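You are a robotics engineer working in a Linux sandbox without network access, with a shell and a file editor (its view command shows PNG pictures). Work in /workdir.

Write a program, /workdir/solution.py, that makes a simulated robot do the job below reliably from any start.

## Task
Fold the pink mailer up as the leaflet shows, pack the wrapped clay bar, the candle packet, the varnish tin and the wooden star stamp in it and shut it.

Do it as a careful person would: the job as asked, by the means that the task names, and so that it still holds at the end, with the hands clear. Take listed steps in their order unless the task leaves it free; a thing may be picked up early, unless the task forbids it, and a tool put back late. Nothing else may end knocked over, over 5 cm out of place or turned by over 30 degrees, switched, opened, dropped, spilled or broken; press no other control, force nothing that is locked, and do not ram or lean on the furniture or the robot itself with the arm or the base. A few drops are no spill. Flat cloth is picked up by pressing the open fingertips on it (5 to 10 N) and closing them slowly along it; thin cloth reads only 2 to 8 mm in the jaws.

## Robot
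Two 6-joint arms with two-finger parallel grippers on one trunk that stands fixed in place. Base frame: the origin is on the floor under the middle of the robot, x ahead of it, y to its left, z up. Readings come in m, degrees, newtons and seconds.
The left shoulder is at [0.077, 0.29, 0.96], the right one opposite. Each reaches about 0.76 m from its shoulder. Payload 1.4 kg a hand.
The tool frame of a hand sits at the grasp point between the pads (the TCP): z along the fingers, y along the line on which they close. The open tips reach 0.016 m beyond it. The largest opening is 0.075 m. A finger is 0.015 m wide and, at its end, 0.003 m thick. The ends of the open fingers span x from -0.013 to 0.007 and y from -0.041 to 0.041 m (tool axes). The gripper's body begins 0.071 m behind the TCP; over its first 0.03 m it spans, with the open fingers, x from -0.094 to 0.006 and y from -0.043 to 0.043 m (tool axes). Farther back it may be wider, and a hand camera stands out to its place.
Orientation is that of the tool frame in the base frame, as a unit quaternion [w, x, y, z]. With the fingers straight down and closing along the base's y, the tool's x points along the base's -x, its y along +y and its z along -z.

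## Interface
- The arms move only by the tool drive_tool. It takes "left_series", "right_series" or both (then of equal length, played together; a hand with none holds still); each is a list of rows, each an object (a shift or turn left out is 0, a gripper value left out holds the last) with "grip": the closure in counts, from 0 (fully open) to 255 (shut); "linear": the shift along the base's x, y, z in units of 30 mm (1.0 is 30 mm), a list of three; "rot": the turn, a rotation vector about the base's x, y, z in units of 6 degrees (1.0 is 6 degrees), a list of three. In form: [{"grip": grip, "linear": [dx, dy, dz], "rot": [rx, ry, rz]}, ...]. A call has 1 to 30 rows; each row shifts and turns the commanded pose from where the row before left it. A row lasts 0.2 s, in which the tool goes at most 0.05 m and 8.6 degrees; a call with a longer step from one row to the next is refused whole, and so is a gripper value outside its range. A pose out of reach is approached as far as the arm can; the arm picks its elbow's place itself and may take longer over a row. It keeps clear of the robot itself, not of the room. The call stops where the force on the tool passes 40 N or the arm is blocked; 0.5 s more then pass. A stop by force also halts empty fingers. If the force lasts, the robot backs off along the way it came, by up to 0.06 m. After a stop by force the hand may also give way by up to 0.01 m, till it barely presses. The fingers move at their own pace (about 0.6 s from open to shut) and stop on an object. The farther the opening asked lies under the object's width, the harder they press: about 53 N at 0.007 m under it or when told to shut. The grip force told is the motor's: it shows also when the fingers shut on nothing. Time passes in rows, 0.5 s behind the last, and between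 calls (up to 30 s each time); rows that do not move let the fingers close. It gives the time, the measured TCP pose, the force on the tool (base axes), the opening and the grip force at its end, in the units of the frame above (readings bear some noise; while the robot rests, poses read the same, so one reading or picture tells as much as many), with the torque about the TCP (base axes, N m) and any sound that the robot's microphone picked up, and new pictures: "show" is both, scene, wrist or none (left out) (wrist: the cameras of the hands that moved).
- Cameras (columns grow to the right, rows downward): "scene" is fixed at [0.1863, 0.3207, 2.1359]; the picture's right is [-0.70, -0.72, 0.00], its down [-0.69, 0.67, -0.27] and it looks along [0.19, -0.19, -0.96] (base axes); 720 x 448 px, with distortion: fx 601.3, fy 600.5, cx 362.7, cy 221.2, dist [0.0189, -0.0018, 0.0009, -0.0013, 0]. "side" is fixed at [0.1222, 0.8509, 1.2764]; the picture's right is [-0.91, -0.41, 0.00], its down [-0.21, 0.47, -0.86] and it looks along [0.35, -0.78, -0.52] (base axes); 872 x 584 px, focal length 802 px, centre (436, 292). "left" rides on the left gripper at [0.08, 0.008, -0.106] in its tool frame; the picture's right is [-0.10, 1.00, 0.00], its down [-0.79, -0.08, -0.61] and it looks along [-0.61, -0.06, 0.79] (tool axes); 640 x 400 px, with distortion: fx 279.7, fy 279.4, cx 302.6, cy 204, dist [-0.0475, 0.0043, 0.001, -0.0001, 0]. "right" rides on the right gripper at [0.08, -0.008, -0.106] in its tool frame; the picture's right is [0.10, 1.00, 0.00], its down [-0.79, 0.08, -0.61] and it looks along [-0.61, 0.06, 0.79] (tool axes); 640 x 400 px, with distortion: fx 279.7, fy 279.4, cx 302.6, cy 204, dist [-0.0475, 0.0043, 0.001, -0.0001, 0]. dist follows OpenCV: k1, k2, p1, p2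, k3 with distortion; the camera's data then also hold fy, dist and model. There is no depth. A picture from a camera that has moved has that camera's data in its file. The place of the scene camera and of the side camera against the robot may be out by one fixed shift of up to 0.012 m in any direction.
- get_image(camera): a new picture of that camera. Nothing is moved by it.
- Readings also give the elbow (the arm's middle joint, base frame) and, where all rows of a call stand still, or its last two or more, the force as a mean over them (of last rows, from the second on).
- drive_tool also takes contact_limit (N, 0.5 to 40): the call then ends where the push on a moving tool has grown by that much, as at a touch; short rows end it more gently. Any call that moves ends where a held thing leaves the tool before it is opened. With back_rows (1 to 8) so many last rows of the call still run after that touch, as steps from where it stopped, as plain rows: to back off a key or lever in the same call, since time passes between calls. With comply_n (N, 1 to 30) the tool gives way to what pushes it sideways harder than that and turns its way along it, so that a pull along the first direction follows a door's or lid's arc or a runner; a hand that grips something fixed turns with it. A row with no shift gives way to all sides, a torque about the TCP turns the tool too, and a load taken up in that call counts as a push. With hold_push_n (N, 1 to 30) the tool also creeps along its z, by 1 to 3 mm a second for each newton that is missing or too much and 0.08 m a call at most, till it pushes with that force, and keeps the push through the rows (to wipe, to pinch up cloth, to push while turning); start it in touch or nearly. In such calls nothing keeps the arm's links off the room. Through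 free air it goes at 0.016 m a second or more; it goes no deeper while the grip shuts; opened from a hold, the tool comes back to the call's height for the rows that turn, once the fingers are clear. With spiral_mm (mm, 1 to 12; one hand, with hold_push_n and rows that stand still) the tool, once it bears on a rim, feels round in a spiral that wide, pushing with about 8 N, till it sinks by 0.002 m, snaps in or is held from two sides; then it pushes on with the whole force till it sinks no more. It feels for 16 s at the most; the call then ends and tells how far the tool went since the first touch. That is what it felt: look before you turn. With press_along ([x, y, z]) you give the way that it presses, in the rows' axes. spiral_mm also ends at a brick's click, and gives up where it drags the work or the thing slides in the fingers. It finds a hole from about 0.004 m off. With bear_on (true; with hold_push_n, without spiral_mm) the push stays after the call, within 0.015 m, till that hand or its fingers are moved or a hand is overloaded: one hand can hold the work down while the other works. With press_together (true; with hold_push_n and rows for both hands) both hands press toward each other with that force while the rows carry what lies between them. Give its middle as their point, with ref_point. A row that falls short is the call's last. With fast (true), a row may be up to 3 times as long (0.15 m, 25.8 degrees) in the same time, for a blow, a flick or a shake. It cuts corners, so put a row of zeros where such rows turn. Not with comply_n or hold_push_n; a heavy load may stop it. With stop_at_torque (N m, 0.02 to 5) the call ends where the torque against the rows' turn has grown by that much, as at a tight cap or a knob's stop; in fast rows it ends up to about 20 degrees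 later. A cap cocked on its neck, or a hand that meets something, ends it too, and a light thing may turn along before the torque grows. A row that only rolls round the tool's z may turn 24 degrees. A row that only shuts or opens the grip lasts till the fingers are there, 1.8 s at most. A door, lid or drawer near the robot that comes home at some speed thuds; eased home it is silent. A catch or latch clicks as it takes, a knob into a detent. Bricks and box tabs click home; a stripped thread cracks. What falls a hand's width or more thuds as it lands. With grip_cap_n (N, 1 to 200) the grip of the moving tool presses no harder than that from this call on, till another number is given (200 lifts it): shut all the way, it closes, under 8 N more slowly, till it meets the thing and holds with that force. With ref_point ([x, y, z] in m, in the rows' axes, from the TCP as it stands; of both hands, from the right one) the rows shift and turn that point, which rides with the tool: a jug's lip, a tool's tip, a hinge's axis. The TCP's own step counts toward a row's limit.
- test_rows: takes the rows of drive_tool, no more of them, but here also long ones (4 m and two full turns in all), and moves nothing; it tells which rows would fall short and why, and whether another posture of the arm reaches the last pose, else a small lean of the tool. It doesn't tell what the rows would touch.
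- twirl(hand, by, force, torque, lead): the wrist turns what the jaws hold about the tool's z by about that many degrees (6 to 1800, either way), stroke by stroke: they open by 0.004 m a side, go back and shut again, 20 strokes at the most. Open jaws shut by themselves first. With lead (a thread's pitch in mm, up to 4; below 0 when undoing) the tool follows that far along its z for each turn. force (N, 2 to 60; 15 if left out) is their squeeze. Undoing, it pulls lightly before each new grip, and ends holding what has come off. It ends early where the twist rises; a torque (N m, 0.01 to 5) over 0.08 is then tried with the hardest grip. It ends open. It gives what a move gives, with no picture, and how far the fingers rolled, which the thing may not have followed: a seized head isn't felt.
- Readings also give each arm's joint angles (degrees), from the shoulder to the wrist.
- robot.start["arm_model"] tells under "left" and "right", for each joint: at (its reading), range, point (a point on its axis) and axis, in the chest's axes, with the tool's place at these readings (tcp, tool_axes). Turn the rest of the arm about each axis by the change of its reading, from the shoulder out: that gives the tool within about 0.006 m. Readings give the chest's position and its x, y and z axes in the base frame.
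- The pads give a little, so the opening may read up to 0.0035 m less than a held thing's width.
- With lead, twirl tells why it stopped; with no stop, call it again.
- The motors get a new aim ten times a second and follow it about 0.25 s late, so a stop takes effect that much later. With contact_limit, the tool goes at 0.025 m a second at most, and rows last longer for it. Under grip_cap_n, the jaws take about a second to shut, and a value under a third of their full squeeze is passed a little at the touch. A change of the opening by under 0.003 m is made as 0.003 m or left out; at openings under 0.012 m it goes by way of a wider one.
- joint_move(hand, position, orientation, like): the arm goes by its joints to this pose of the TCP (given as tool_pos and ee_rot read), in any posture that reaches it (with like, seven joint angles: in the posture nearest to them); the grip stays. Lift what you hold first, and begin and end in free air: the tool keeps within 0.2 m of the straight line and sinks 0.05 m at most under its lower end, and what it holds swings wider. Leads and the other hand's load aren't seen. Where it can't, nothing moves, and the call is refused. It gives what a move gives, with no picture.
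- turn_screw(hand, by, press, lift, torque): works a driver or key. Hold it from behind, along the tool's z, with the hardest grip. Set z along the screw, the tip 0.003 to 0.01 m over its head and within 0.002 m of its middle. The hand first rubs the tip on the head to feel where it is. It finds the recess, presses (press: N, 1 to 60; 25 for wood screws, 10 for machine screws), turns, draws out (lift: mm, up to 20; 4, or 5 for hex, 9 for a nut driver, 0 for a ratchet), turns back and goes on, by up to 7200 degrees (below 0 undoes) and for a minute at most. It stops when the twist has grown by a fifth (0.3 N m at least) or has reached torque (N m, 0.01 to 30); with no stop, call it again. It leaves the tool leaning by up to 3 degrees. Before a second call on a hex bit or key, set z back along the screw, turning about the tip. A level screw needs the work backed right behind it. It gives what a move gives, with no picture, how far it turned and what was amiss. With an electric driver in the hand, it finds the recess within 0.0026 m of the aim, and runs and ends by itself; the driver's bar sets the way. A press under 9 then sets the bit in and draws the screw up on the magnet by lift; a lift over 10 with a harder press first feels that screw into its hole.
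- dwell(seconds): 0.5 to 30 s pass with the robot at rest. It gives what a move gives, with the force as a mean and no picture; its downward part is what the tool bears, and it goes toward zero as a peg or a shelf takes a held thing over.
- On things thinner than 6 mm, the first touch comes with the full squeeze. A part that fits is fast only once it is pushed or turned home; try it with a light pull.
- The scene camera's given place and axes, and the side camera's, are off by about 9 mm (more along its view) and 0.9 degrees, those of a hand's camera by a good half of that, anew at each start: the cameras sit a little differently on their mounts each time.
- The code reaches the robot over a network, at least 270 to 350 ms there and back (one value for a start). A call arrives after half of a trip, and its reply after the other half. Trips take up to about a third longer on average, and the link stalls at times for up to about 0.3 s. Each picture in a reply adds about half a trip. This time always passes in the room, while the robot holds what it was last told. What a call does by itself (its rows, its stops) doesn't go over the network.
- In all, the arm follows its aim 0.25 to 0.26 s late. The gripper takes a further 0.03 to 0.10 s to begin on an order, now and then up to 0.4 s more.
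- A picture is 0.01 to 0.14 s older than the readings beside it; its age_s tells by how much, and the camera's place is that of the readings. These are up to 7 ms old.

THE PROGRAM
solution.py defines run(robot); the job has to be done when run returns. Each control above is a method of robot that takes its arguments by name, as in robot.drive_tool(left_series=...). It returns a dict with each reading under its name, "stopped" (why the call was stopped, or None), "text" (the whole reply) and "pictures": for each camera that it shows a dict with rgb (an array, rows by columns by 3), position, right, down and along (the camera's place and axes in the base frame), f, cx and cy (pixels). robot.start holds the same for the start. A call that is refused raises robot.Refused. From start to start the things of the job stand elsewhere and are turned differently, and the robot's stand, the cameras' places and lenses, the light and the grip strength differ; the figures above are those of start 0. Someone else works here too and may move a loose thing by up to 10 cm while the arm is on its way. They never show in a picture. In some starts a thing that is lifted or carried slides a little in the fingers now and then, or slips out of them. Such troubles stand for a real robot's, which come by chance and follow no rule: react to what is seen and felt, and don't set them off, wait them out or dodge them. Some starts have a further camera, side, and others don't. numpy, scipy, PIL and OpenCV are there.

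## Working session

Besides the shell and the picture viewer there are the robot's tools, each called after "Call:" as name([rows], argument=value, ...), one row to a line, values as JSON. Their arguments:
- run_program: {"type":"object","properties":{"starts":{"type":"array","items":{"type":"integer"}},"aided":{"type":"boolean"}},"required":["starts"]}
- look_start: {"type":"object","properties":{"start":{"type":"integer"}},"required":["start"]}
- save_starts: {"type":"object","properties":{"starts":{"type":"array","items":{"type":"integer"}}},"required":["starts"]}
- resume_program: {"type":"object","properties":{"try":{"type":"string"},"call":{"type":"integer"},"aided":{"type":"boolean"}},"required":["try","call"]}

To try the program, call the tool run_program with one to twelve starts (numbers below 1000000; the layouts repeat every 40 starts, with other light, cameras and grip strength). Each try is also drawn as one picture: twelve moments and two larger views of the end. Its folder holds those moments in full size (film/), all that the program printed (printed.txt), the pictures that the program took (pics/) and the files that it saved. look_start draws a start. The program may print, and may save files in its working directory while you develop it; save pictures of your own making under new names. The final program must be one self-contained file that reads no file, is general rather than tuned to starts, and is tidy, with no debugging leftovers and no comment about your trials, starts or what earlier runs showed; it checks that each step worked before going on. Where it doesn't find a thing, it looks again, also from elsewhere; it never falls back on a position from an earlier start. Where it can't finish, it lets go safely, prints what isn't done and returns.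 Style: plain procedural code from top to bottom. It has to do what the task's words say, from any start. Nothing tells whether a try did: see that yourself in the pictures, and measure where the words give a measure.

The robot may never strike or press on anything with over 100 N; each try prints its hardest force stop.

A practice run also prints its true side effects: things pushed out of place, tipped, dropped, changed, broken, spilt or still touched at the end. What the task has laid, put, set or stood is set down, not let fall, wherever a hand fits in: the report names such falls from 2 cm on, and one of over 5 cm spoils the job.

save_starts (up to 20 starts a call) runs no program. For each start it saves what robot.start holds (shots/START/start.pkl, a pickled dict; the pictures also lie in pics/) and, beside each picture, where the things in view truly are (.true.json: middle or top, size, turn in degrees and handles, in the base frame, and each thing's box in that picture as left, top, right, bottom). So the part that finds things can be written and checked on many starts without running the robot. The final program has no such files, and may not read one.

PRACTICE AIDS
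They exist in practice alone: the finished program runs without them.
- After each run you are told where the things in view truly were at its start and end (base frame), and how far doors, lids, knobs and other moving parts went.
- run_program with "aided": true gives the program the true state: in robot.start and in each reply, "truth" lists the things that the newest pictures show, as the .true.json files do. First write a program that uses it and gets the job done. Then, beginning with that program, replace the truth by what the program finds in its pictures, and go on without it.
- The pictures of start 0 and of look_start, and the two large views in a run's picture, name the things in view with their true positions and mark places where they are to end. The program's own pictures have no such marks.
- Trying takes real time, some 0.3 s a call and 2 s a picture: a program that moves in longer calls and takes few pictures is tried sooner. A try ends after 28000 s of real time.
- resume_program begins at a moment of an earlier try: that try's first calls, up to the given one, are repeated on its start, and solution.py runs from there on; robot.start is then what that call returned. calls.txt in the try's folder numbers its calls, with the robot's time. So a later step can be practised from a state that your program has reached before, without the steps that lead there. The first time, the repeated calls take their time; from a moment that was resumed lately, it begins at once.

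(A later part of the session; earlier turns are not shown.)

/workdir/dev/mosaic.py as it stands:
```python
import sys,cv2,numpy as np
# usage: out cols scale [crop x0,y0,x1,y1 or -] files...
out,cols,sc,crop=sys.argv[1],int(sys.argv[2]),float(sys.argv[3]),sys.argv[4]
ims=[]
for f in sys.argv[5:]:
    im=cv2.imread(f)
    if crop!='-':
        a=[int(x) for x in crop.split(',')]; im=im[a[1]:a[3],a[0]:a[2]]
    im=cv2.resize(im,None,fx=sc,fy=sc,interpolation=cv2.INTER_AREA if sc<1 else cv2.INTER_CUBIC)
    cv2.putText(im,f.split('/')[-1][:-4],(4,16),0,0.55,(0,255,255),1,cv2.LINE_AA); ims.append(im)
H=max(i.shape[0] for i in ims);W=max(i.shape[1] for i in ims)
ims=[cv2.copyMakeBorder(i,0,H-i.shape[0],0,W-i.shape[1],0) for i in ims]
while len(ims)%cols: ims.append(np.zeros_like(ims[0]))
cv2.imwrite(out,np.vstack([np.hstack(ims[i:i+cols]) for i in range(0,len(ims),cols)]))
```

View /workdir/start0/pics/000_side.png

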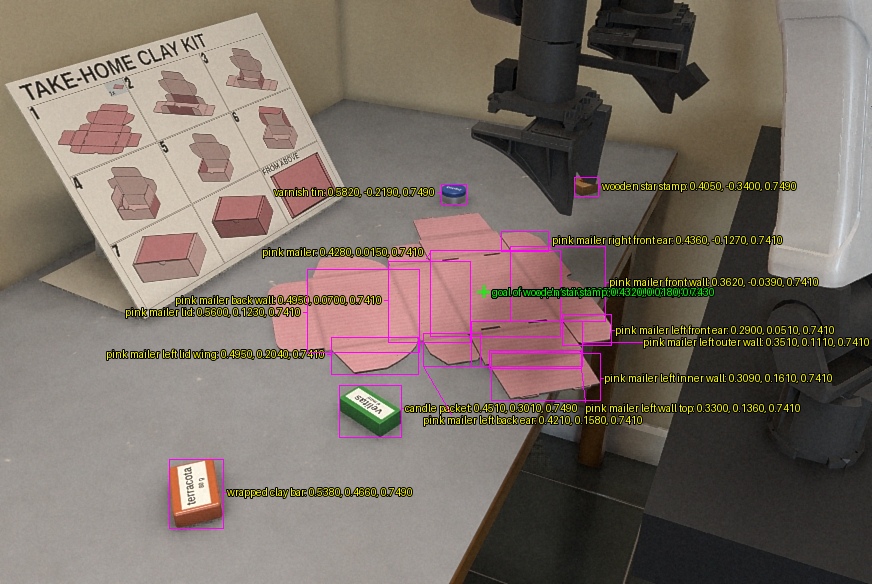

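```bash
cd /workdir && export OMP_NUM_THREADS=1 && python3 dev/mosaic.py tmp/m.png 3 1.6 140,130,460,330 runs/033_start13/s2.png runs/033_start13/s3.png runs/033_start13/s4.png runs/033_start13/s5.png runs/033_start13/s6.png; ls runs; for r in 013 014 015 016 017 018 019; do echo "== $r"; cat runs/${r}_*/out.txt 2>/dev/null | cut -c1-200 | head -24; done
```

```text
003_start0
004_start22
005_start22
006_start22
007_start22
008_start13
008_start22
008_start7
009_start13
009_start22
010_start22
011_start22
012_start13
013_start13
014_start13
015_start13
016_start13
017_start13
018_start13
019_start13
020_start13
021_start13
022_start13
023_start13
024_start13
025_start13
026_start13
027_start13
028_start13
029_start13
030_start13
031_start13
032_start13
033_start13
== 013
== checkpoint hold call 21 clock 70
[24] pad0 down [-224.2   -0.7    1.8] |l [-197.7    5.3    2. ] e[-0.1 -0.6  1.7] F[-0.2 -0.1 -5.1] w50 | 
[25] push [-216.6   -0.5    2.7] M[ 466. -103.  -84.] z1 t0  |l [-190.2    5.5    3.1] e[ 1.4 -0.3  2.8] F[ 2.2 -0.3 -2.8] w50 | 
[26] up4 [-209.7    2.     4.8] M[ 466. -103.  -84.] z1 t0  |l [-183.2    8.     5.7] e[8.3 2.1 1.4] F[1.3 0.1 2.7] w50 | 
[27] up8 [-208.9    3.2    7.4] M[ 466. -103.  -84.] z1 t0  |l [-182.5    9.3    8.5] e[9.1 3.4 0.2] F[ 1.1 -0.2  3.2] w50 | 
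[28] up14 [-207.4    5.    13.6] M[ 466. -103.  -84.] z1 t0  |l [-180.9   11.1   14.8] e[10.6  5.2  0.5] F[ 0.8 -0.4  3.8] w50 | 
[33] padover down [-223.7    0.1   11.2] |l [-197.6    6.1    6.9] e[ 0.3  0.2 11.2] F[-0.3 -0.4 -9.9] w50 | 
[34] push [-219.9   -0.5   11.1] M[ 466. -103.  -84.] z1 t0  |l [-193.9    5.4    6.8] e[-1.9 -0.5 11.2] F[ 3.2 -0.4 -4.1] w50 | 
[35] up4 [-208.3    3.    11.1] M[ 466. -103.  -84.] z1 t0  |l [-182.1    9.     7.6] e[9.8 3.1 7.9] F[1.4 0.4 1.8] w50 | 
[36] up8 [-206.4    4.9   10.8] M[ 466. -103.  -84.] z1 t0  |l [-180.1   11.1    7.6] e[11.8  5.2  3.9] F[1.2 0.  3.3] w50 | 
[37] up14 [-206.8    4.4   11.8] M[ 466. -103.  -84.] z1 t0  |l [-180.5   10.5    8.6] e[11.4  4.6 -1.1] F[ 1.2 -0.   4.8] w50 | 
[42] pad-10 down [-223.5   -1.8   -0.9] |l [-197.5    4.1    4. ] e[ 0.6 -1.8 -0.9] F[-0.1  0.6 -1.9] w50 | 
[43] push [-216.8   -1.5   -0.5] M[ 466. -103.  -84.] z1 t0  |l [-190.8    4.6    4.6] e[ 1.2 -1.3 -0.3] F[ 3.  -0.5 -2.9] w50 | 
[44] up4 [-216.4   -1.2    3.4] M[ 466. -103.  -84.] z1 t0 LO=1 |l [-190.3    4.9    8.5] e[ 1.7 -1.  -0.4] F[ 3.  -0.2  0.3] w50 | 
[45] up8 [-216.4   -1.1    8. ] M[ 466. -103.  -84.] z1 t0 LI=1 LT=1 LO=3 |l [-190.3    4.9   13.1] e[ 1.7 -1.   0.2] F[ 3.  -0.2  0.3] w50 | 
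[46] up14 [-215.9   -1.3   13.3] M[ 466. -103.  -84.] z1 t0 LI=2 LT=2 LO=4 |l [-189.9    4.8   18.5] e[ 2.2 -1.1 -0.4] F[ 2.8 -0.4  0.6] w50 | 
[51] heel down [-226.7    0.4    0.2] |l [-234.7    0.4   -0.4] e[-2.6  0.5  0.3] F[ 0.4  0.  -3.6] w0 | 
[52] push [-217.8    0.6    0.4] M[ 466. -103.  -84.] z1 t0 LI=1 LT=1 |l [-225.8    0.6   -0.2] e[0.2 0.7 0.5] F[ 2.4 -0.3 -0.1] w0 | 
[53] up4 [-214.4    1.6    2.3] M[ 466. -103.  -84.] z1 t0 LI=1 LT=1 |l [-222.4    1.6    1.5] e[ 3.7  1.7 -1.7] F[ 2.  -0.2  5.5] w0 | 
[54] up8 [-210.5    3.1    8.9] M[ 466. -103.  -84.] z1 t0 LI=1 LT=1 |l [-218.4    3.1    8. ] e[7.6 3.2 0.8] F[ 1.5 -0.1  4.5] w0 | 
[55] up14 [-207.9    5.8   14.6] M[ 466. -103.  -84.] z1 t0 LI=1 LT=1 |l [-215.8    5.8   13.7] e[10.2  6.   0.4] F[ 1.  -0.6  5. ] w0 | 
[60] pad-25 down [-223.8   -1.4   -0.8] |l [-199.7    4.7   10.7] e[ 0.4 -1.2 -0.8] F[ 0.2  0.9 -0.6] w50 | 
[61] push [-216.7    0.5   -0.7] M[ 466. -103.  -84.] z1 t0 LI=1 LT=1 |l [-192.5    6.5   11. ] e[ 1.7  0.7 -0.4] F[ 3.3  0.5 -2.6] w51 | 
[62] up4 [-216.4    0.8    2.5] M[ 466. -103.  -84.] z1 t0 LI=1 LT=1 LO=2 |l [-192.3    6.9   14.2] e[ 1.8  1.  -1.3] F[ 2.6 -0.3  0.1] w51 | 
== 014
[31] to 30 [ -44.9 -107.7   10.4] M[ 442. -107.  -84.] z1 t0 F=12 |l [-38.6 -85.8  33.3] e[  0.7  -7.9 -10.6] F[-0.7  2.3  1.4] w60 |r [17.6 -6.4  0.4] e[ 4.  -0.3 -3.5] F[ -1.2  -2.3 -25.2] w50 | M[ 
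[33] back 0 [ -48.5 -108.3  -13.8] |l [-42.4 -87.    9.3] e[-3.1 -1.9 -3. ] F[0.4 0.1 1. ] w60 | M[ 442. -107.  -84.] z1 t0 F=1
[35] to 60 [ -47.4 -102.8   21.4] M[ 442. -107.  -84.] z1 t0 F=24 |l [-40.3 -80.2  43.4] e[ -1.  -19.3 -19.7] F[-0.4  5.6  0.5] w60 |r [17.6 -6.5  0.2] e[ 4.  -0.4 -3.7] F[ -1.   -2.3 -24.7] w50 | M[ 
[37] back 10 [ -46.9 -106.8   -2.1] |l [-41.  -85.5  21.1] e[-1.7 -0.7 -1.4] F[ 0.1 -0.5  1.4] w60 | M[ 442. -107.  -84.] z1 t0 F=10
[39] to 90 [-47.5 -81.1  30.3] M[ 442. -107.  -84.] z1 t0 F=49 |l [-40.4 -58.5  52.3] e[ -1.1 -20.1 -18.5] F[ 0.3  6.7 -1.7] w60 |r [17.7 -7.   0. ] e[ 4.2 -0.9 -3.9] F[ -0.9  -2.4 -24.3] w50 | M[ 442
[41] back 40 [-48.5 -97.9  21.8] |l [-42.4 -76.1  44.6] e[-3.1 -2.5 -6.2] F[ 0.2 -0.9  3.1] w60 | M[ 442. -107.  -85.] z1 t0 F=32
[43] to 120 [-47.6 -69.4  19.1] M[ 442. -107.  -85.] z1 t0 F=51 |l [-39.8 -46.1  40.1] e[ -0.5 -31.1 -26. ] F[ 1.1  9.3 -2.6] w60 |r [17.8 -7.2 -0.3] e[ 4.2 -1.1 -4.2] F[ -0.8  -2.3 -24.2] w50 | M[ 44
[45] back 70 [-51.8 -85.7  27.8] |l [-45.2 -63.4  49.9] e[ -5.9  -7.6 -16.4] F[ 0.  -0.7  5.3] w60 | M[ 442. -107.  -85.] z1 t0 F=44
== checkpoint up call 45 clock 116
[47] away | M[ 442. -107.  -85.] z1 t0 F=26
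[49] wait | M[ 442. -107.  -85.] z1 t0 F=26
== 015
[30] to 10 [ -44.3 -105.     0.5] push [-0.   0.3  1.6]  |l [-38.7 -83.8  23.9] e[ 0.7  0.6 -0.6] F[-0.9 -0.7  2.4] w60 | 
[31] to 30 [ -45.3 -105.1   13.5] push [-0.1  1.2  2.6]  |l [-39.1 -83.4  36.7] e[ 0.2 -5.5 -7.2] F[-0.6  2.5  2. ] w60 | 
[32] to 50 [-46.  -91.9  36. ] push [-0.3  3.3  3.5] M[ 442. -107.  -84.] z1 t0 F=42 |l [-40.  -70.4  59.4] e[-0.7 -1.3 -1. ] F[-0.4  3.7  3. ] w60 | 
[33] to 50 [-46.2 -91.3  36.7] push [-0.3  3.5  3.6] M[ 442. -107.  -84.] z1 t0 F=43 |l [-40.2 -69.8  60.2] e[-0.9 -0.7 -0.2] F[-0.3  3.6  3.3] w60 | 
[34]  | M[ 442. -107.  -84.] z1 t0 F=44
[36] back 12 [ -46.7 -103.4    7.6] |l [-41.  -82.2  30.9] e[-1.7  0.9 -0.8] F[ 0.2 -0.7  1.3] w60 | M[ 442. -107.  -84.] z1 t0 F=21
[37] to 22 [-45.  -97.7  18.2] push [0.  0.9 2.2]  |l [-39.6 -76.9  42. ] e[-0.3  4.5  5.6] F[-0.4 -0.   1.6] w60 | 
[38] to 42 [-45.7 -91.5  29. ] push [0.2 2.  2. ]  |l [-39.9 -70.3  52.4] e[-0.6  0.6 -1.5] F[0.2 2.4 0.8] w60 | 
[39] to 62 [-45.7 -83.4  37.7] push [0.1 3.6 1.9]  |l [-39.8 -74.5  48.5] e[-0.5 -0.8 -5.5] F[-0.1  2.2  4.5] w25 | 
[40] to 82 [-48.  -80.7  37.4] push [-0.1  4.9  1.4]  |l [-42.2 -79.9  40.3] e[ -2.9 -13.5 -11.4] F[ 0.7  9.3 -0.6] w2 | 
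[41] to 90 [-48.4 -76.1  38. ] push [0.1 7.2 1.1] M[ 448. -109.  -88.] z1 t0 F=49 |l [-42.5 -75.3  40.8] e[ -3.2 -15.7 -11.8] F[ 1.1 12.4 -1.7] w2 | 
[42] to 90 [-49.  -72.9  38.2] push [0.4 9.3 1.6] M[ 450. -110.  -89.] z1 t0 F=50 |l [-43.1 -72.1  41. ] e[ -3.8 -12.5 -11.6] F[ 1.2 12.8  0. ] w2 | 
[43]  | M[ 450. -110.  -89.] z1 t0 F=50
[45] held | M[ 452. -111.  -90.] z1 t0 F=50
[47] back 30 [-47.4 -99.4  17.7] |l [-41.6 -78.1  40.9] e[-2.3  1.3 -0.4] F[ 0.2 -1.5  2.4] w60 | M[ 448. -111.  -89.] z1 t0 F=27
[48] to 40 [-45.1 -88.2  35.9] push [0.  2.2 2.6]  |l [-39.5 -67.5  59.7] e[-0.2  4.7  7.3] F[0.4 2.3 0.5] w60 | 
[49] to 60 [-44.9 -78.3  46.2] push [0.2 3.7 1.4]  |l [-39.3 -67.8  59.2] e[0.  5.2 4.1] F[0.3 2.  2.4] w30 | 
[50] to 80 [-45.7 -75.1  50.3] push [ 0.3  4.8 -0.1]  |l [-39.9 -74.4  53.1] e[-0.6 -6.4  1.8] F[ 1.7  9.4 -5.5] w2 | 
[51] to 100 [-44.2 -44.4  58.6] push [ 0.6  7.4 -3.2]  |l [-38.5 -43.6  61.8] e[0.8 7.4 9.4] F[ 1.7  7.5 -5.4] w2 | 
   ! 52 drive_tool stopped in row 1 (left hand): the held thing left the tool; the commanded pose is now the measured one
[52] to 120 [-49.8 -28.7  57.5] push [0. 0. 0.]  |l [-44.  -28.6  59.8] e[0. 0. 0.] F[  2.2   8.4 -10.7] w0 | 
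[53] to 130 [-63.1 -27.5  12.2] push [ 0.8  6.6 -8.5] M[ 449. -112.  -90.] z1 t0 F=42 |l [-57.2 -27.4  14.1] e[-17.9   0.  -28.9] F[ 0.   1.6 -2.8] w0 | 
[54] to 130 [-54.5 -26.2  17.3] push [ 1.1  4.6 -4.6] M[ 449. -112.  -90.] z1 t0 F=42 |l [-48.7 -26.1  19.3] e[ -9.4   1.3 -23.8] F[0.3 0.2 0.6] w0 | 
[55]  | M[ 449. -112.  -90.] z1 t0 F=42
== 016
   ! 30 drive_tool left hand out of reach, approached as far as the arm can: row 1 (row 1: the arm would meet the robot's body; short by 0.018 m and 1.0 degrees)
   ! 31 drive_tool left hand out of reach, approached as far as the arm can: row 1 (row 1: the arm would meet the robot's body; short by 0.011 m and 1.0 degrees)
[31] to 10 [ -46.3 -124.1    5.9] push [0. 0. 0.]  |l [ -40.5 -125.1    7.1] e[0. 0. 0.] F[ 2.  10.2 -7.8] w0 | 
[32] to 30 [-37.1 -98.3  34.4] push [-0.   1.8  3.1]  |l [-31.4 -99.4  35.6] e[ 7.9  3.  18. ] F[ 0.2  4.4 -3. ] w0 | 
[33] to 50 [-45.8 -78.5  49.6] push [0.  4.7 0.7]  |l [-40.  -79.5  50.8] e[-0.7 11.5 16.2] F[ 0.1  3.5 -2.9] w0 | 
[34] to 70 [-51.9 -65.3  50.6] push [ 0.6  6.4 -2.2] M[ 442. -107.  -84.] z1 t0  |l [-46.  -66.3  51.7] e[-6.7 11.8  7.7] F[ 0.5  4.  -4.1] w0 | 
[35] to 70 [-47.8 -69.4  48.8] push [ 1.3  5.  -2.8] M[ 442. -107.  -84.] z1 t0  |l [-42.  -70.4  50. ] e[-2.7  7.7  5.9] F[ 0.8  3.4 -4.4] w0 | 
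[36]  | M[ 442. -107.  -84.] z1 t0 
[38] back 25 [ -49.3 -108.3   12.8] |l [ -43.5 -109.3   13.9] e[-4.2 -5.4 -1.2] F[ 1.1  3.  -2.4] w0 | M[ 442. -107.  -84.] z1 t0 
[39] to 35 [ -45.1 -102.    27.2] push [-0.   0.8  1.1]  |l [ -39.3 -103.1   28.2] e[ 0.  -2.9  6. ] F[ 0.4  4.4 -4.4] w0 | 
[40] to 55 [-43.5 -72.3  58.1] push [0.4 5.7 1.9]  |l [-37.7 -73.3  59.3] e[ 1.6 14.8 22. ] F[ 0.5  4.  -1.9] w0 | 
[41] to 75 [-49.6 -58.8  58.1] push [ 0.9  7.1 -2. ]  |l [-43.8 -59.7  59.2] e[-4.5 14.6 13.6] F[ 0.6  4.3 -4.6] w0 | 
[42] to 95 [-53.9 -52.9  38.8] push [ 1.6  7.4 -5.9]  |l [-48.1 -53.9  39.8] e[-8.8  4.7 -8.9] F[ 0.7  4.7 -5.5] w0 | 
[43] to 110 [-53.2 -46.5  30.6] push [ 1.9  6.6 -7.1] M[ 442. -107.  -84.] z1 t0  |l [-47.4 -47.5  31.7] e[ -8.1  -0.9 -15.8] F[ 1.4  5.  -5.7] w0 | 
[44] to 110 [-49.  -45.2  33.8] push [ 1.9  5.6 -4.9] M[ 442. -107.  -84.] z1 t0  |l [-43.2 -46.2  34.9] e[ -3.9   0.4 -12.5] F[ 1.4  4.1 -3.8] w0 | 
[45]  | M[ 442. -107.  -84.] z1 t0 
[47] back 45 [-49.1 -96.8  31. ] |l [-43.3 -97.9  32. ] e[-4.  -4.6 -0.6] F[ 1.   2.6 -2.2] w0 | M[ 442. -107.  -84.] z1 t0 
[48] to 55 [-44.4 -88.2  45.9] push [-0.   1.5  1.1]  |l [-38.6 -89.3  47. ] e[ 0.7 -1.2  9.6] F[ 0.8  4.9 -4.1] w0 | 
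[49] to 75 [-47.9 -54.   66. ] push [0.5 8.  0.1]  |l [-42.1 -54.9  67.1] e[-2.8 19.5 21.5] F[ 0.9  4.7 -2.2] w0 | 
[50] to 95 [-55.5 -47.2  46.5] push [ 1.2  8.  -4.7]  |l [-49.7 -48.2  47.6] e[-10.4  10.5  -1.2] F[ 1.   4.7 -5. ] w0 | 
[51] to 115 [-54.1 -43.6  27.1] push [ 1.9  6.9 -7.7]  |l [-48.2 -44.6  28.1] e[ -8.9  -1.9 -18.2] F[ 1.5  5.7 -6.4] w0 | 
[52] to 135 [-55.4 -41.    7. ] push [ 1.9  5.  -9.4]  |l [-49.5 -42.1   8. ] e[-10.2 -13.4 -30.6] F[ 1.   4.8 -6.8] w0 | 
[53] to 140 [-51.4 -35.4  11.4] push [ 1.8  4.6 -7. ] M[ 441. -107.  -84.] z1 t0  |l [-45.6 -36.6  12.4] e[ -6.3 -11.  -23.5] F[ 1.3  4.8 -5.2] w0 | 
[54] to 140 [-47.2 -29.9  16.4] push [ 1.6  4.7 -4.4] M[ 441. -107.  -84.] z1 t0  |l [-41.5 -31.1  17.5] e[ -2.2  -5.4 -18.4] F[ 0.4  3.7 -2.9] w0 | 
== 017
[31] open | M[ 442. -107.  -84.] z1 t0 F=45
[33] back | M[ 442. -107.  -84.] z1 t0 F=21
== checkpoint closed call 34 clock 94
[35] to 30 [ -44.6 -103.5   16.3] push [-0.   0.3  0.6]  |l [ -38.8 -104.4   17.6] e[ 0.5 -4.7 -3.8] F[-0.3  1.8 -0.7] w0 | 
[36] to 50 [-44.8 -88.2  35.4] push [-0.2  3.9  3.3]  |l [-39.  -89.2  36.7] e[0.3 1.7 2. ] F[-0.8  3.3  3.1] w0 | 
[37] to 70 [-45.4 -68.2  47. ] push [-0.1  6.9  2.6] M[ 442. -107.  -84.] z1 t0 F=74 |l [-39.6 -69.1  48.3] e[-0.3  8.8  4.1] F[-0.7  4.6  3.2] w0 | 
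[38] to 70 [-45.8 -68.5  47.2] push [-0.1  5.8  2.5] M[ 442. -107.  -84.] z1 t0 F=75 |l [-40.  -69.4  48.5] e[-0.7  8.5  4.3] F[-0.5  3.6  3. ] w0 | 
[39]  | M[ 442. -107.  -84.] z1 t0 F=75
[41] back 25 [-47.1 -99.8  17. ] |l [ -41.3 -100.7   18.3] e[-2.   0.6 -0.5] F[ 0.2 -0.7  1.3] w0 | M[ 442. -107.  -84.] z1 t0 F=39
[42] to 35 [-43.8 -95.6  26.1] push [0.  0.4 0.6]  |l [-38.  -96.4  27.4] e[1.3 1.5 2.5] F[-0.7  0.1  0.8] w0 | 
[43] to 55 [-44.2 -78.1  41.5] push [-0.   3.9  2.5]  |l [-38.4 -79.   42.8] e[0.9 8.9 5.3] F[-0.6  1.8  2.5] w0 | 
[44] to 75 [-45.5 -66.7  46.2] push [-0.   6.1  1.4]  |l [-39.7 -67.5  47.5] e[-0.4  6.6  1.7] F[-0.8  4.7  0.5] w0 | 
[45] to 95 [-46.4 -54.3  47.3] push [-0.1  6.9 -1.1]  |l [-40.6 -55.2  48.6] e[-1.3  3.2 -0.4] F[-0.5  6.5 -2.9] w0 | 
[46] to 110 [-45.5 -53.9  43.1] push [-0.   7.  -3.5] M[ 442. -107.  -85.] z1 t0 F=93 |l [-39.7 -54.9  44.3] e[-0.4 -8.4 -3.3] F[ 0.2 10.3 -8.1] w0 | 
[47] to 110 [-45.6 -53.5  42.6] push [ 0.   8.1 -3.7] M[ 442. -107.  -85.] z1 t0 F=93 |l [-39.8 -54.4  43.9] e[-0.5 -8.  -3.8] F[ 0.4 11.3 -7.9] w0 | 
[48]  | M[ 442. -107.  -85.] z1 t0 F=93
[50] back 45 [-47.3 -92.1  30.3] |l [-41.5 -92.9  31.6] e[-2.2  0.2 -1.2] F[ 0.5 -0.3  0.9] w0 | M[ 442. -108.  -85.] z1 t0 F=52
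[51] to 55 [-43.  -86.8  39.1] push [-0.   0.8  0.6]  |l [-37.3 -87.7  40.4] e[2.1 0.2 2.9] F[-0.1  1.7 -1.3] w0 | 
[52] to 75 [-44.4 -62.4  51.4] push [-0.1  6.1  1.2]  |l [-38.6 -63.2  52.7] e[ 0.7 11.   6.9] F[-0.7  3.4  1.5] w0 | 
[53] to 95 [-45.9 -53.5  52.9] push [-0.   7.9 -1.6]  |l [-40.1 -54.3  54.2] e[-0.8  4.1  5.2] F[ 0.4  9.4 -6.6] w0 | 
[54] to 115 [-45.8 -47.9  50.1] push [ 0.2  8.3 -5.9]  |l [-40.  -48.8  51.3] e[-0.7 -6.3  4.8] F[  2.1  13.7 -13.7] w0 | 
[55] to 135 [-55.2 -42.9   3.5] push [  0.7   8.8 -11.5]  |l [-49.4 -43.8   4.6] e[-10.1 -15.4 -34.2] F[ 0.   8.6 -8.1] w0 | 
[56] to 140 [-54.6 -41.9   4. ] push [ 0.3  8.1 -8.2] M[ 451. -113.  -91.] z1 t0 F=76 RO=1 |l [-48.8 -42.8   5.1] e[ -9.5 -17.4 -31. ] F[-0.1  9.  -6. ] w0 | 
[57] to 140 [-54.6 -41.4   4.2] push [ 0.   8.4 -4.7] M[ 451. -113.  -91.] z1 t0 F=76 RO=1 |l [-48.8 -42.3   5.3] e[ -9.5 -16.9 -30.8] F[-0.2  9.3 -2. ] w0 | 
== 018
[36] to 30 [ -45.4 -103.9   17.7] push [-0.   0.3  0.5]  |l [ -39.6 -104.9   18.9] e[-0.3 -5.1 -2.4] F[-0.1  2.1 -1.4] w0 | 
[37] to 50 [-45.7 -91.4  35.4] push [0.  3.5 2.6]  |l [-39.9 -92.3  36.6] e[-0.5 -1.5  1.9] F[-0.   4.5  0.9] w0 | 
[38] to 70 [-46.3 -72.9  47.9] push [0.1 6.3 1.7]  |l [-40.5 -73.8  49.1] e[-1.2  4.1  4.9] F[ 0.2  6.3 -0.1] w0 | 
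   ! 39 drive_tool left hand out of reach, approached as far as the arm can: row 4 (row 4: the arm would meet the other arm; short by 0.006 m and 1.0 degrees)
== 019
[36] to 30 [ -44.3 -102.9   17.8] push [-0.   0.3  0.5]  |l [ -38.5 -103.9   19.1] e[ 0.8 -4.1 -2.3] F[-0.5  1.3 -0.1] w0 | 
[37] to 50 [-45.1 -90.8  33.2] push [-0.1  3.4  2.7]  |l [-39.3 -91.7  34.5] e[ 0.1 -0.8 -0.3] F[-0.3  3.9  1.9] w0 | 
[38] to 70 [-46.  -72.9  44.8] push [-0.1  6.   2.1]  |l [-40.2 -73.7  46.1] e[-0.9  4.2  1.9] F[-0.6  5.   1.8] w0 | 
[39] to 90 [-47.5 -52.1  51.1] push [-0.   7.1  0.1]  |l [-41.7 -52.9  52.4] e[-2.3  9.5  3.7] F[-0.3  5.  -0.7] w0 | 
[40] to 110 [-49.5 -36.9  47.2] push [ 0.1  6.9 -2.7]  |l [-43.6 -37.7  48.4] e[-4.3  8.7  0.8] F[ 0.3  5.4 -4.1] w0 | 
[41] to 120 [-49.4 -30.4  43. ] push [ 0.3  5.8 -4. ] M[ 442. -107.  -85.] z1 t0 F=124 |l [-43.6 -31.2  44.2] e[-4.2  7.5 -0.8] F[ 1.1  5.2 -5.7] w0 | 
[42] to 120 [-49.2 -30.1  42.5] push [ 0.5  4.9 -3.6] M[ 442. -107.  -85.] z1 t0 F=125 |l [-43.3 -30.9  43.7] e[-4.   7.9 -1.3] F[ 1.3  4.1 -5. ] w0 | 
[43]  | M[ 442. -107.  -85.] z1 t0 F=125
[45] back 52 [-44.8 -84.7  42.3] |l [-39.  -85.5  43.7] e[0.3 1.8 5.1] F[ 0.4 -0.2  0.1] w0 | M[ 442. -107.  -85.] z1 t0 F=70
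[46] to 62 [-43.  -81.7  43.4] push [0.  0.4 0.2]  |l [-37.2 -82.6  44.7] e[2.1 0.9 3.8] F[-0.1  0.9 -1.3] w0 | 
[47] to 82 [-46.6 -63.8  49.1] push [-0.   2.8 -0. ]  |l [-40.8 -64.6  50.4] e[-1.5  4.2  2.9] F[-0.1  2.5 -2. ] w0 | 
[48] to 102 [-48.4 -44.   49.3] push [ 0.1  5.4 -1.8]  |l [-42.6 -44.8  50.5] e[-3.3  8.   1.8] F[ 0.2  4.2 -3.4] w0 | 
[49] to 122 [-50.  -27.5  41.4] push [ 0.3  6.5 -5.2]  |l [-44.2 -28.3  42.6] e[-4.9  9.  -1.8] F[ 0.9  5.3 -6.2] w0 | 
[50] to 142 [-50.3 -26.5  37.5] push [ 0.4  4.  -7.8]  |l [-44.5 -27.3  38.6] e[-5.2 -3.   3.6] F[  2.8   8.9 -15.3] w0 | 
[51] to 150 [-50.4 -26.   36.5] push [ 1.   3.8 -9.8] M[ 442. -107.  -85.] z1 t0 F=132 |l [-44.5 -26.9  37.5] e[-5.2 -6.8  7.5] F[  4.1  10.8 -19.6] w0 | 
[52] to 150 [-50.5 -25.9  35.6] push [  1.8   5.2 -11.5] M[ 442. -107.  -85.] z1 t0 F=132 |l [-44.7 -26.8  36.6] e[-5.3 -6.7  6.6] F[  4.8  12.2 -21.2] w0 | 
[53]  | M[ 442. -107.  -85.] z1 t0 F=132
[55] back 70 [-46.2 -79.4  41.6] |l [-40.4 -80.3  42.9] e[-1.1  0.4 -0.3] F[-0.1 -0.7  1.9] w0 | M[ 442. -107.  -85.] z1 t0 F=78
[56] to 80 [-45.3 -69.1  45.5] push [-0.   0.5  0.1]  |l [-39.5 -70.   46.8] e[-0.2  0.4 -0.3] F[-0.5  0.6 -1.2] w0 | 
[57] to 100 [-45.8 -50.9  48.9] push [-0.   3.1 -0.5]  |l [-40.  -51.7  50.2] e[-0.7  2.7  1.3] F[ 0.   3.3 -2.8] w0 | 
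[58] to 120 [-51.3 -30.8  42.8] push [ 0.1  5.4 -3.3]  |l [-45.5 -31.6  44. ] e[-6.2  7.2 -1.1] F[ 1.1  4.7 -4.3] w0 | 
[59] to 140 [-51.4 -26.7  37. ] push [ 0.3  5.2 -7.2]  |l [-45.5 -27.5  38.1] e[-6.2 -2.1  2. ] F[  2.3   9.1 -13.4] w0 | 
[60] to 160 [-52.1 -25.6  34.8] push [  0.9   3.1 -10.7]  |l [-46.2 -26.5  35.7] e[ -6.9 -10.5  12.6] F[  4.8  12.2 -22.8] w0 | 
[61] to 175 [-51.9 -21.9  29.3] push [  2.1   2.6 -14.8] M[ 442. -107.  -85.] z1 t0 F=141 LFE=-11 RFE=-11 |l [-46.  -22.8  30.1] e[ -6.7 -10.8  18.5] F[  6.5  13.7 -29.9] w0 | 
```

View /workdir/tmp/m.png

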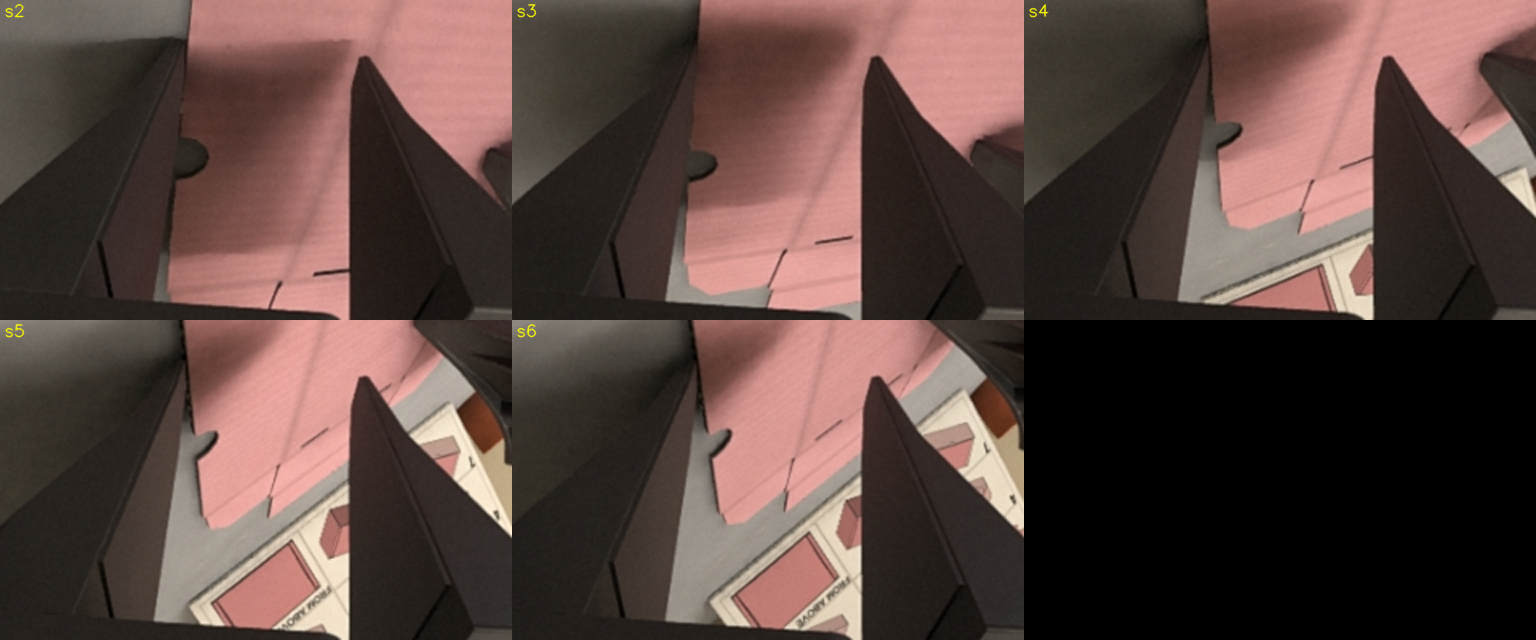

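```bash
cd /workdir && sed -n '/^def run/,$p' runs/014_start13/solution.py; cat runs/014_start13/out.txt | cut -c1-230 | head -40; head -40 runs/014_start13/calls.txt | cut -c1-150 | tail -22
```

```text
def run(robot):
    restore(robot,'012_start13','under')
    RL=A(0,15,45); w=60
    move(right=to(push=V(0,-2,-25)))
    def at(a,f,out=0):
        n=np.array([np.sin(np.radians(a)),np.cos(np.radians(a))]); r=np.array([-n[1],n[0]])
        p=np.array([-56.5,1.5])+(r*58.7-n*1.5+np.array([1,-1])*9 if a<45 else r*46-n*3)-n*out
        return fin((-45,p[0],p[1]),RL,-1,w,(0,*(f*n)))
    last=0
    for top in (30,60,90,120):
        seq=[at(a,1.5) for a in range(last+10,top+1,10)]
        move(left=seq,step=5,rest=1,show='wrist'); rep(f"to {top} {fin_now('left',-1)} {angles()}",'left','right',pic='side',save=f'a{top}')
        last=max(0,top-50)
        move(left=[at(a,0,2) for a in range(top-10,last-1,-10)],step=8,rest=1); rep(f"back {last} {fin_now('left',-1)}",'left',pic='side')
    checkpoint('up')
    move(left=fin((-45,-130,40),RL,-1,w)); rep('away',pic='side')
    call('dwell',seconds=10); rep('wait',pic='side')
[31] to 30 [ -44.9 -107.7   10.4] M[ 442. -107.  -84.] z1 t0 F=12 |l [-38.6 -85.8  33.3] e[  0.7  -7.9 -10.6] F[-0.7  2.3  1.4] w60 |r [17.6 -6.4  0.4] e[ 4.  -0.3 -3.5] F[ -1.2  -2.3 -25.2] w50 | M[ 442. -107.  -84.] z1 t0 F=12
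[33] back 0 [ -48.5 -108.3  -13.8] |l [-42.4 -87.    9.3] e[-3.1 -1.9 -3. ] F[0.4 0.1 1. ] w60 | M[ 442. -107.  -84.] z1 t0 F=1
[35] to 60 [ -47.4 -102.8   21.4] M[ 442. -107.  -84.] z1 t0 F=24 |l [-40.3 -80.2  43.4] e[ -1.  -19.3 -19.7] F[-0.4  5.6  0.5] w60 |r [17.6 -6.5  0.2] e[ 4.  -0.4 -3.7] F[ -1.   -2.3 -24.7] w50 | M[ 442. -107.  -84.] z1 t0 F=24
[37] back 10 [ -46.9 -106.8   -2.1] |l [-41.  -85.5  21.1] e[-1.7 -0.7 -1.4] F[ 0.1 -0.5  1.4] w60 | M[ 442. -107.  -84.] z1 t0 F=10
[39] to 90 [-47.5 -81.1  30.3] M[ 442. -107.  -84.] z1 t0 F=49 |l [-40.4 -58.5  52.3] e[ -1.1 -20.1 -18.5] F[ 0.3  6.7 -1.7] w60 |r [17.7 -7.   0. ] e[ 4.2 -0.9 -3.9] F[ -0.9  -2.4 -24.3] w50 | M[ 442. -107.  -84.] z1 t0 F=49
[41] back 40 [-48.5 -97.9  21.8] |l [-42.4 -76.1  44.6] e[-3.1 -2.5 -6.2] F[ 0.2 -0.9  3.1] w60 | M[ 442. -107.  -85.] z1 t0 F=32
[43] to 120 [-47.6 -69.4  19.1] M[ 442. -107.  -85.] z1 t0 F=51 |l [-39.8 -46.1  40.1] e[ -0.5 -31.1 -26. ] F[ 1.1  9.3 -2.6] w60 |r [17.8 -7.2 -0.3] e[ 4.2 -1.1 -4.2] F[ -0.8  -2.3 -24.2] w50 | M[ 442. -107.  -85.] z1 t0 F=51
[45] back 70 [-51.8 -85.7  27.8] |l [-45.2 -63.4  49.9] e[ -5.9  -7.6 -16.4] F[ 0.  -0.7  5.3] w60 | M[ 442. -107.  -85.] z1 t0 F=44
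== checkpoint up call 45 clock 116
[47] away | M[ 442. -107.  -85.] z1 t0 F=26
[49] wait | M[ 442. -107.  -85.] z1 t0 F=26
19 63.6 s drive_tool
20 67.1 s drive_tool
21 69.2 s drive_tool
22 71.8 s drive_tool
23 72.2 s get_image
24 73.6 s drive_tool
25 74.0 s get_image
26 78.6 s drive_tool
27 81.5 s drive_tool
28 81.8 s get_image
29 83.6 s drive_tool
30 86.7 s drive_tool
31 87.3 s get_image
32 89.7 s drive_tool
33 90.1 s get_image
34 94.6 s drive_tool
35 95.1 s get_image
36 98.2 s drive_tool
37 98.6 s get_image
38 103.7 s drive_tool
39 104.3 s get_image
40 107.4 s drive_tool
```

```bash
cd /workdir && for r in 029 031 032; do echo "== $r"; sed -n '/^def run/,$p' runs/${r}_start13/solution.py;  cat runs/${r}_start13/out.txt | cut -c1-200; done; sed -n '/^def prise/,/^def wall_push/p' runs/032_start13/solution.py
```

```text
== 029
def run(robot):
    restore(robot,'027_start13','hold')
    hand, holder = work_with('left')
    hinge, outward, length = at(0,56.5,1.5), along(0,1,0), 221
    for pitch,lean,press,gap,dz,down in ((25,7,4,8,0,1.5),(25,7,4,11,-2,1.5),(25,7,4,8,2,1.5),(15,2,4,8,0,1.5),(25,15,4,8,0,1.5),(25,7,6,8,0,3)):
        axes=facing(0,pitch,-lean); back=along(-1,0,0)
        edge = hinge + (length + 3) * outward + (dz-1.5) * UP
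        start = edge + (gap-3)*outward - 25*back
        drive(hand, [touch(start + 30 * UP, axes, free=True),touch(start + 8 * UP, axes), touch(start, axes, -down * UP, step=2.5),
                 touch(edge, axes, -press * outward - down*UP + 1.5*back, step=4)], step=30)
        rep(f'edge {pitch,lean,press,gap,dz,down}', hand)
        way = [touch(edge + UP, axes, -press*outward, step=0.5)]
        for angle in (4,9,14):
            radial, onward = ray(outward, angle)
            way.append(touch(hinge + (length + 3) * radial, axes, 0.5 * min(angle / 20, 1) * onward - press * radial))
        drive(hand, way, step=25, show='wrist'); c0=S['reply']['clock']; rep('  top '+angles()[28:], hand)
        if DRY if 'DRY' in globals() else False: continue
        while tip_now(hand)[0] @ outward - tip_meant(hand)[0] @ outward > -7 and S['reply']['clock']<c0+12: call('dwell',seconds=1)
        print('  held', S['reply']['clock']-c0)
        drive(hand, touch(hinge + (length + 25) * radial, axes), step=15)
[58] edge (25, 7, 4, 8, 0, 1.5) |l [  4.2 280.1   1. ] e[-1.1 -0.7 -1.5] F[-1 -4 -3] R[ 3  3 -1] w0 | 
[59]   top  LID=8 B=8 |l [  4.8 272.3  58.1] e[-0.5 -1.9 -0. ] F[-2 -4  3] R[0 3 0] w0 | 
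  held 13.300000000000011
[68] edge (25, 7, 4, 11, -2, 1.5) |l [  6.1 279.7   1.1] e[ 0.9 -1.1  0.7] F[-1 -4 -3] R[3 2 0] w0 | 
[69]   top  LID=8 B=9 |l [  7.  271.1  60. ] e[ 1.7 -3.   1.9] F[-2 -4  3] R[-1  3 -1] w0 | 
  held 13.099999999999994
[78] edge (25, 7, 4, 8, 2, 1.5) |l [  3.8 279.    2.6] e[-1.5 -1.8 -1.9] F[-1 -4 -3] R[ 4  2 -1] w0 | 
[79]   top  LID=8 B=9 |l [  4.4 270.7  58.3] e[-0.9 -3.5  0.1] F[-2 -4  3] R[ 0  3 -1] w0 | 
  held 13.099999999999994
[88] edge (15, 2, 4, 8, 0, 1.5) |l [ 11.2 279.    0.3] e[ 5.5 -1.6 -1.2] F[-2 -4 -2] R[ 5  3 -2] w0 | 
[89]   top  LID=9 B=9 |l [ 12.1 270.   58.2] e[ 6.4 -4.   1. ] F[-2 -3  4] R[ 0  3 -1] w0 | 
  held 13.199999999999989
[98] edge (25, 15, 4, 8, 0, 1.5) |l [  0.7 278.3   1.2] e[-4.6 -2.8 -1.2] F[-1 -4 -3] R[3 3 0] w0 | 
[99]   top  |l [  6.4 262.3  61.8] e[  1.1 -12.2   3.8] F[-1 -1  2] R[ 0 -1  0] w0 | 
  held 0.0
[101] edge (25, 7, 6, 8, 0, 3) |l [  6.6 277.5   1.1] e[ 1.3 -3.4 -1.4] F[-1 -6 -4] R[5 4 0] w0 | 
[102]   top  LID=9 B=9 |l [  6.9 268.9  60.3] e[ 1.6 -5.3  2.1] F[-2 -5  2] R[ 0  4 -1] w0 | 
  held 13.200000000000017
== 031
def run(robot):
    restore(robot,'027_start13','hold')
    hand, holder = work_with('left')
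    hinge, outward, length = at(-20,56.5,1.5), along(0,1,0), 221
    n=0
    for pitch,lean,press,rate,lift in ((25,3,4,0.0,0.5),(25,3,4,0.9,0.5),(15,-8,3,1.0,0.3)):
        axes=lambda a: facing(0,pitch+a*0.3,-lean+rate*a); back=along(-1,0,0)
        edge = hinge + (length + 3) * outward -2 * UP
        start = edge + 7*outward - 25*back
        drive(hand, [touch(start + 30 * UP, axes(0), free=True),touch(start + 8 * UP, axes(0)), touch(start, axes(0), -1.5 * UP, step=2.5),
                 touch(edge, axes(0), -press * outward - 1.5*UP + 1.5*back, step=4)], step=30)
        rep(f'edge {pitch,lean,press,rate}', hand)
        drive(hand,touch(edge + 1.5*UP, axes(0), -press*outward, step=0.7))
        for angle in (4,10,14,18,22,27,33,40,48):
            radial, onward = ray(outward, angle)
            drive(hand,touch(hinge + (length + 3) * radial, axes(angle), lift * min(angle / 25, 1) * onward - press * radial),step=12,show='wrist'); rep(f'  {angle} '+angles()[28:], hand)
            cv2.imwrite(f'w{n:02d}_{angle}.png',S['reply']['pictures'][hand]['rgb'][:,:,::-1]); n+=1
            if (tip_now(hand)[0] - tip_meant(hand)[0]) @ radial < -9: break
        drive(hand, touch(hinge + (length + 25) * radial, axes(angle)), step=15); rep('',pic='scene')
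        if D['T']['pink mailer back wall']['now']>2: break
[58] edge (25, 3, 4, 0.0) |l [-15.7 277.7   1.8] e[-1.  -2.9 -0.2] F[-1 -4 -1] R[ 4  4 -1] w0 | 
[60]   4 3 B=3 |l [-15.1 276.7  21.3] e[-0.4 -3.4  1.6] F[-1 -4  0] R[ 1  3 -1] w0 | 
[61]   10  LID=6 B=6 |l [-15.4 273.7  43.7] e[-0.5 -3.6  0.6] F[ 0 -4 -1] R[ 1  3 -1] w0 | 
[62]   14  LID=8 B=8 |l [-15.6 270.2  59.3] e[-0.7 -3.9  0.7] F[ 0 -4 -2] R[ 2  3 -1] w0 | 
[63]   18  LID=1 |l [-14.9 253.1  77.1] e[  0.  -16.6   3.4] F[-1 -1  0] R[ 2  0 -2] w0 | 
[65]  | M[480. -67.   0.] z1 t0 TK=1 LID=1
[66] edge (25, 3, 4, 0.9) |l [-14.8 277.6   1.5] e[-0.1 -3.1 -0.5] F[-1 -4 -2] R[ 3  3 -1] w0 | 
[68]   4  LID=3 B=3 |l [-14.4 276.4  21. ] e[ 0.3 -3.6  1.3] F[-1 -4  2] R[ 3  3 -1] w0 | 
[69]   10  LID=6 B=6 |l [-14.  272.6  43.4] e[ 0.8 -4.2  0.3] F[-4 -4 11] R[ 0  3 -2] w0 | 
[70]   14  LID=8 B=8 |l [-14.2 269.3  57.8] e[ 0.7 -4.1 -0.7] F[-3 -4  9] R[ 0  4 -2] w0 | 
[71]   18  LID=10 B=11 |l [-14.1 264.3  72.7] e[ 0.9 -4.6 -0.9] F[-3 -4  9] R[-1  3 -1] w0 | 
[72]   22  LID=12 B=13 |l [-14.5 258.9  86.5] e[ 0.5 -4.5 -1.9] F[-3 -4  8] R[ 0  4 -1] w0 | 
[73]   27  |l [-12.9 230.  104.4] e[  2.2 -24.9  -1.8] F[-2  0  5] R[-1  1 -1] w0 | 
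[75]  | M[480. -67.   0.] z1 t0 
[76] edge (15, -8, 3, 1.0) |l [ -8.7 278.3   0.4] e[ 5.7 -2.  -0.6] F[-2 -4  2] R[3 1 1] w0 | 
[78]   4 3 B=3 |l [ -8.9 276.6  19.7] e[ 5.5 -3.   1. ] F[-2 -4  8] R[ 0  3 -1] w0 | 
[79]   10  LID=6 B=6 |l [ -8.8 273.5  43.2] e[ 5.6 -3.1  1.1] F[-2 -4  7] R[ 0  2 -1] w0 | 
[80]   14  LID=8 B=8 |l [ -8.9 270.6  56.1] e[ 5.5 -2.6 -1.4] F[-2 -4  7] R[ 1  3 -1] w0 | 
[81]   18  |l [-12.3 251.   67.9] e[  2.2 -17.7  -4.6] F[-1 -1  6] R[ 0  0 -1] w0 | 
[83]  | M[480. -68.   0.] z1 t0 TK=1
== 032
def run(robot):
    restore(robot,'027_start13','hold')
    hand, holder = work_with('left')
    hinge, outward, length = at(-20,56.5,1.5), along(0,1,0), 221
    n=0
    for pitch,lean,press,rate,lift,w in ((22,9,4,0.9,0.5,40),(22,7,7,0.9,0.3,0),(22,9,7,0.9,0.3,40)):
        axes=lambda a: facing(0,pitch+a*0.35,-lean+rate*a); back=along(-1,0,0)
        part=np.array([6,w/2+2 if w else 0,0])
        T=lambda *a,**k: touch(*a,part=part,width=w,**k)
        edge = hinge + (length + 2) * outward -2 * UP
        start = edge + 7*outward - 25*back
        drive(hand, [T(start + 30 * UP, axes(0), free=True),T(start + 8 * UP, axes(0)), T(start, axes(0), -1.5 * UP, step=2.5),
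                 T(edge, axes(0), -press * outward - 1.5*UP + 1.5*back, step=4)], step=30)
        rep(f'edge {pitch,lean,press,rate,w}', hand)
        drive(hand,T(edge + 1.5*UP, axes(0), -press*outward, step=0.7))
        for angle in (4,12,18,24,30,37,44,52):
            radial, onward = ray(outward, angle)
            drive(hand,T(hinge + (length + 2) * radial, axes(angle), lift * min(angle / 25, 1) * onward - press * radial),step=12,show='wrist'); rep(f'  {angle} '+angles()[28:], hand)
            if (tip_now(hand)[0] - tip_meant(hand)[0]) @ radial < -12: break
        drive(hand, T(hinge + (length + 25) * radial, axes(angle)), step=15); rep('',pic='scene')
        if D['T']['pink mailer back wall']['now']>3: break
[58] edge (22, 9, 4, 0.9, 40) |l [-13.2 257.6   4.5] e[ 1.4 -0.5 -0.6] F[-1 -4 -4] R[ 4  3 -1] w40 | 
[60]   4 3 B=3 |l [-13.  255.9  22.9] e[ 1.6 -1.4  1.4] F[ 0 -5 -4] R[ 1  3 -1] w40 | 
[61]   12  LID=7 B=7 |l [-12.9 250.8  50.3] e[ 1.8 -1.8  0.6] F[-3 -4  8] R[ 0  4 -2] w40 | 
[62]   18  LID=10 B=10 |l [-13.5 244.2  71. ] e[ 1.4 -2.2  0.6] F[-4 -4 10] R[ 0  3 -2] w40 | 
[63]   24  LID=13 B=13 |l [-13.9 235.8  89.4] e[ 1.1 -2.3 -1. ] F[-4 -4  9] R[ 0  4 -2] w40 | 
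[64]   30  LID=19 B=15 |l [-13.6 224.2 108.2] e[ 1.5 -3.6 -1.1] F[-3 -4  5] R[-1  4 -1] w40 | 
[65]   37 2 TK=1 |l [-15.5 190.4 119.8] e[ -0.3 -22.8  -9.9] F[-3 -1  5] R[-2  2  0] w40 | 
[67]  | M[481. -66.  -1.] z1 t0 TK=1 LID=2
   ! 68 drive_tool stops so far: 1, the hardest at 40 N stopped in row 17 (right hand): the force on the tool passed its limit at 40 N (the readings are from after the stop); the commanded pose is now
def prise(hand, hinge, outward, length, top, pitch, press, lift):
    """Raise a flat flap by the friction of a fingertip on its cut edge, so far that its crease takes a set."""
    inward = np.cross(outward, UP)
    inward *= np.sign(inward[0])

    def axes(angle):
        return turn(np.cross(outward, UP) * max(-3.0, angle * 0.9 - 10)) @ attitude(bearing(inward), pitch + angle * length / 600)
    edge = hinge + (length + 3) * outward - 2 * UP
    start = edge + 7 * outward + 25 * inward
    drive(hand, touch(start + 50 * UP, axes(0), free=True), step=45, swing=8)
    drive(hand, [touch(start + 8 * UP, axes(0)), touch(start, axes(0), -1.5 * UP, step=2.5),
                 touch(edge, axes(0), -press * outward - 1.5 * UP - 1.5 * inward, step=4)], step=20)
    rep('edge', hand)
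    way = [touch(edge + 1.5 * UP, axes(0), -press * outward, step=0.7)]
    for angle in np.linspace(0, top, int(top / 6) + 1)[1:]:
        radial, onward = ray(outward, angle)
        way.append(touch(hinge + (length + 3) * radial, axes(angle), lift * min(angle / 25, 1) * onward - press * radial, step=length / 12))
    drive(hand, way); rep('top', hand, pic='side')
    drive(hand, [touch(hinge + (length + 3) * radial, axes(top)), touch(hinge + (length + 25) * radial, axes(top))], step=10)


def wall_push(hinge, outward, angle, axes, force, reach=46.0):
```

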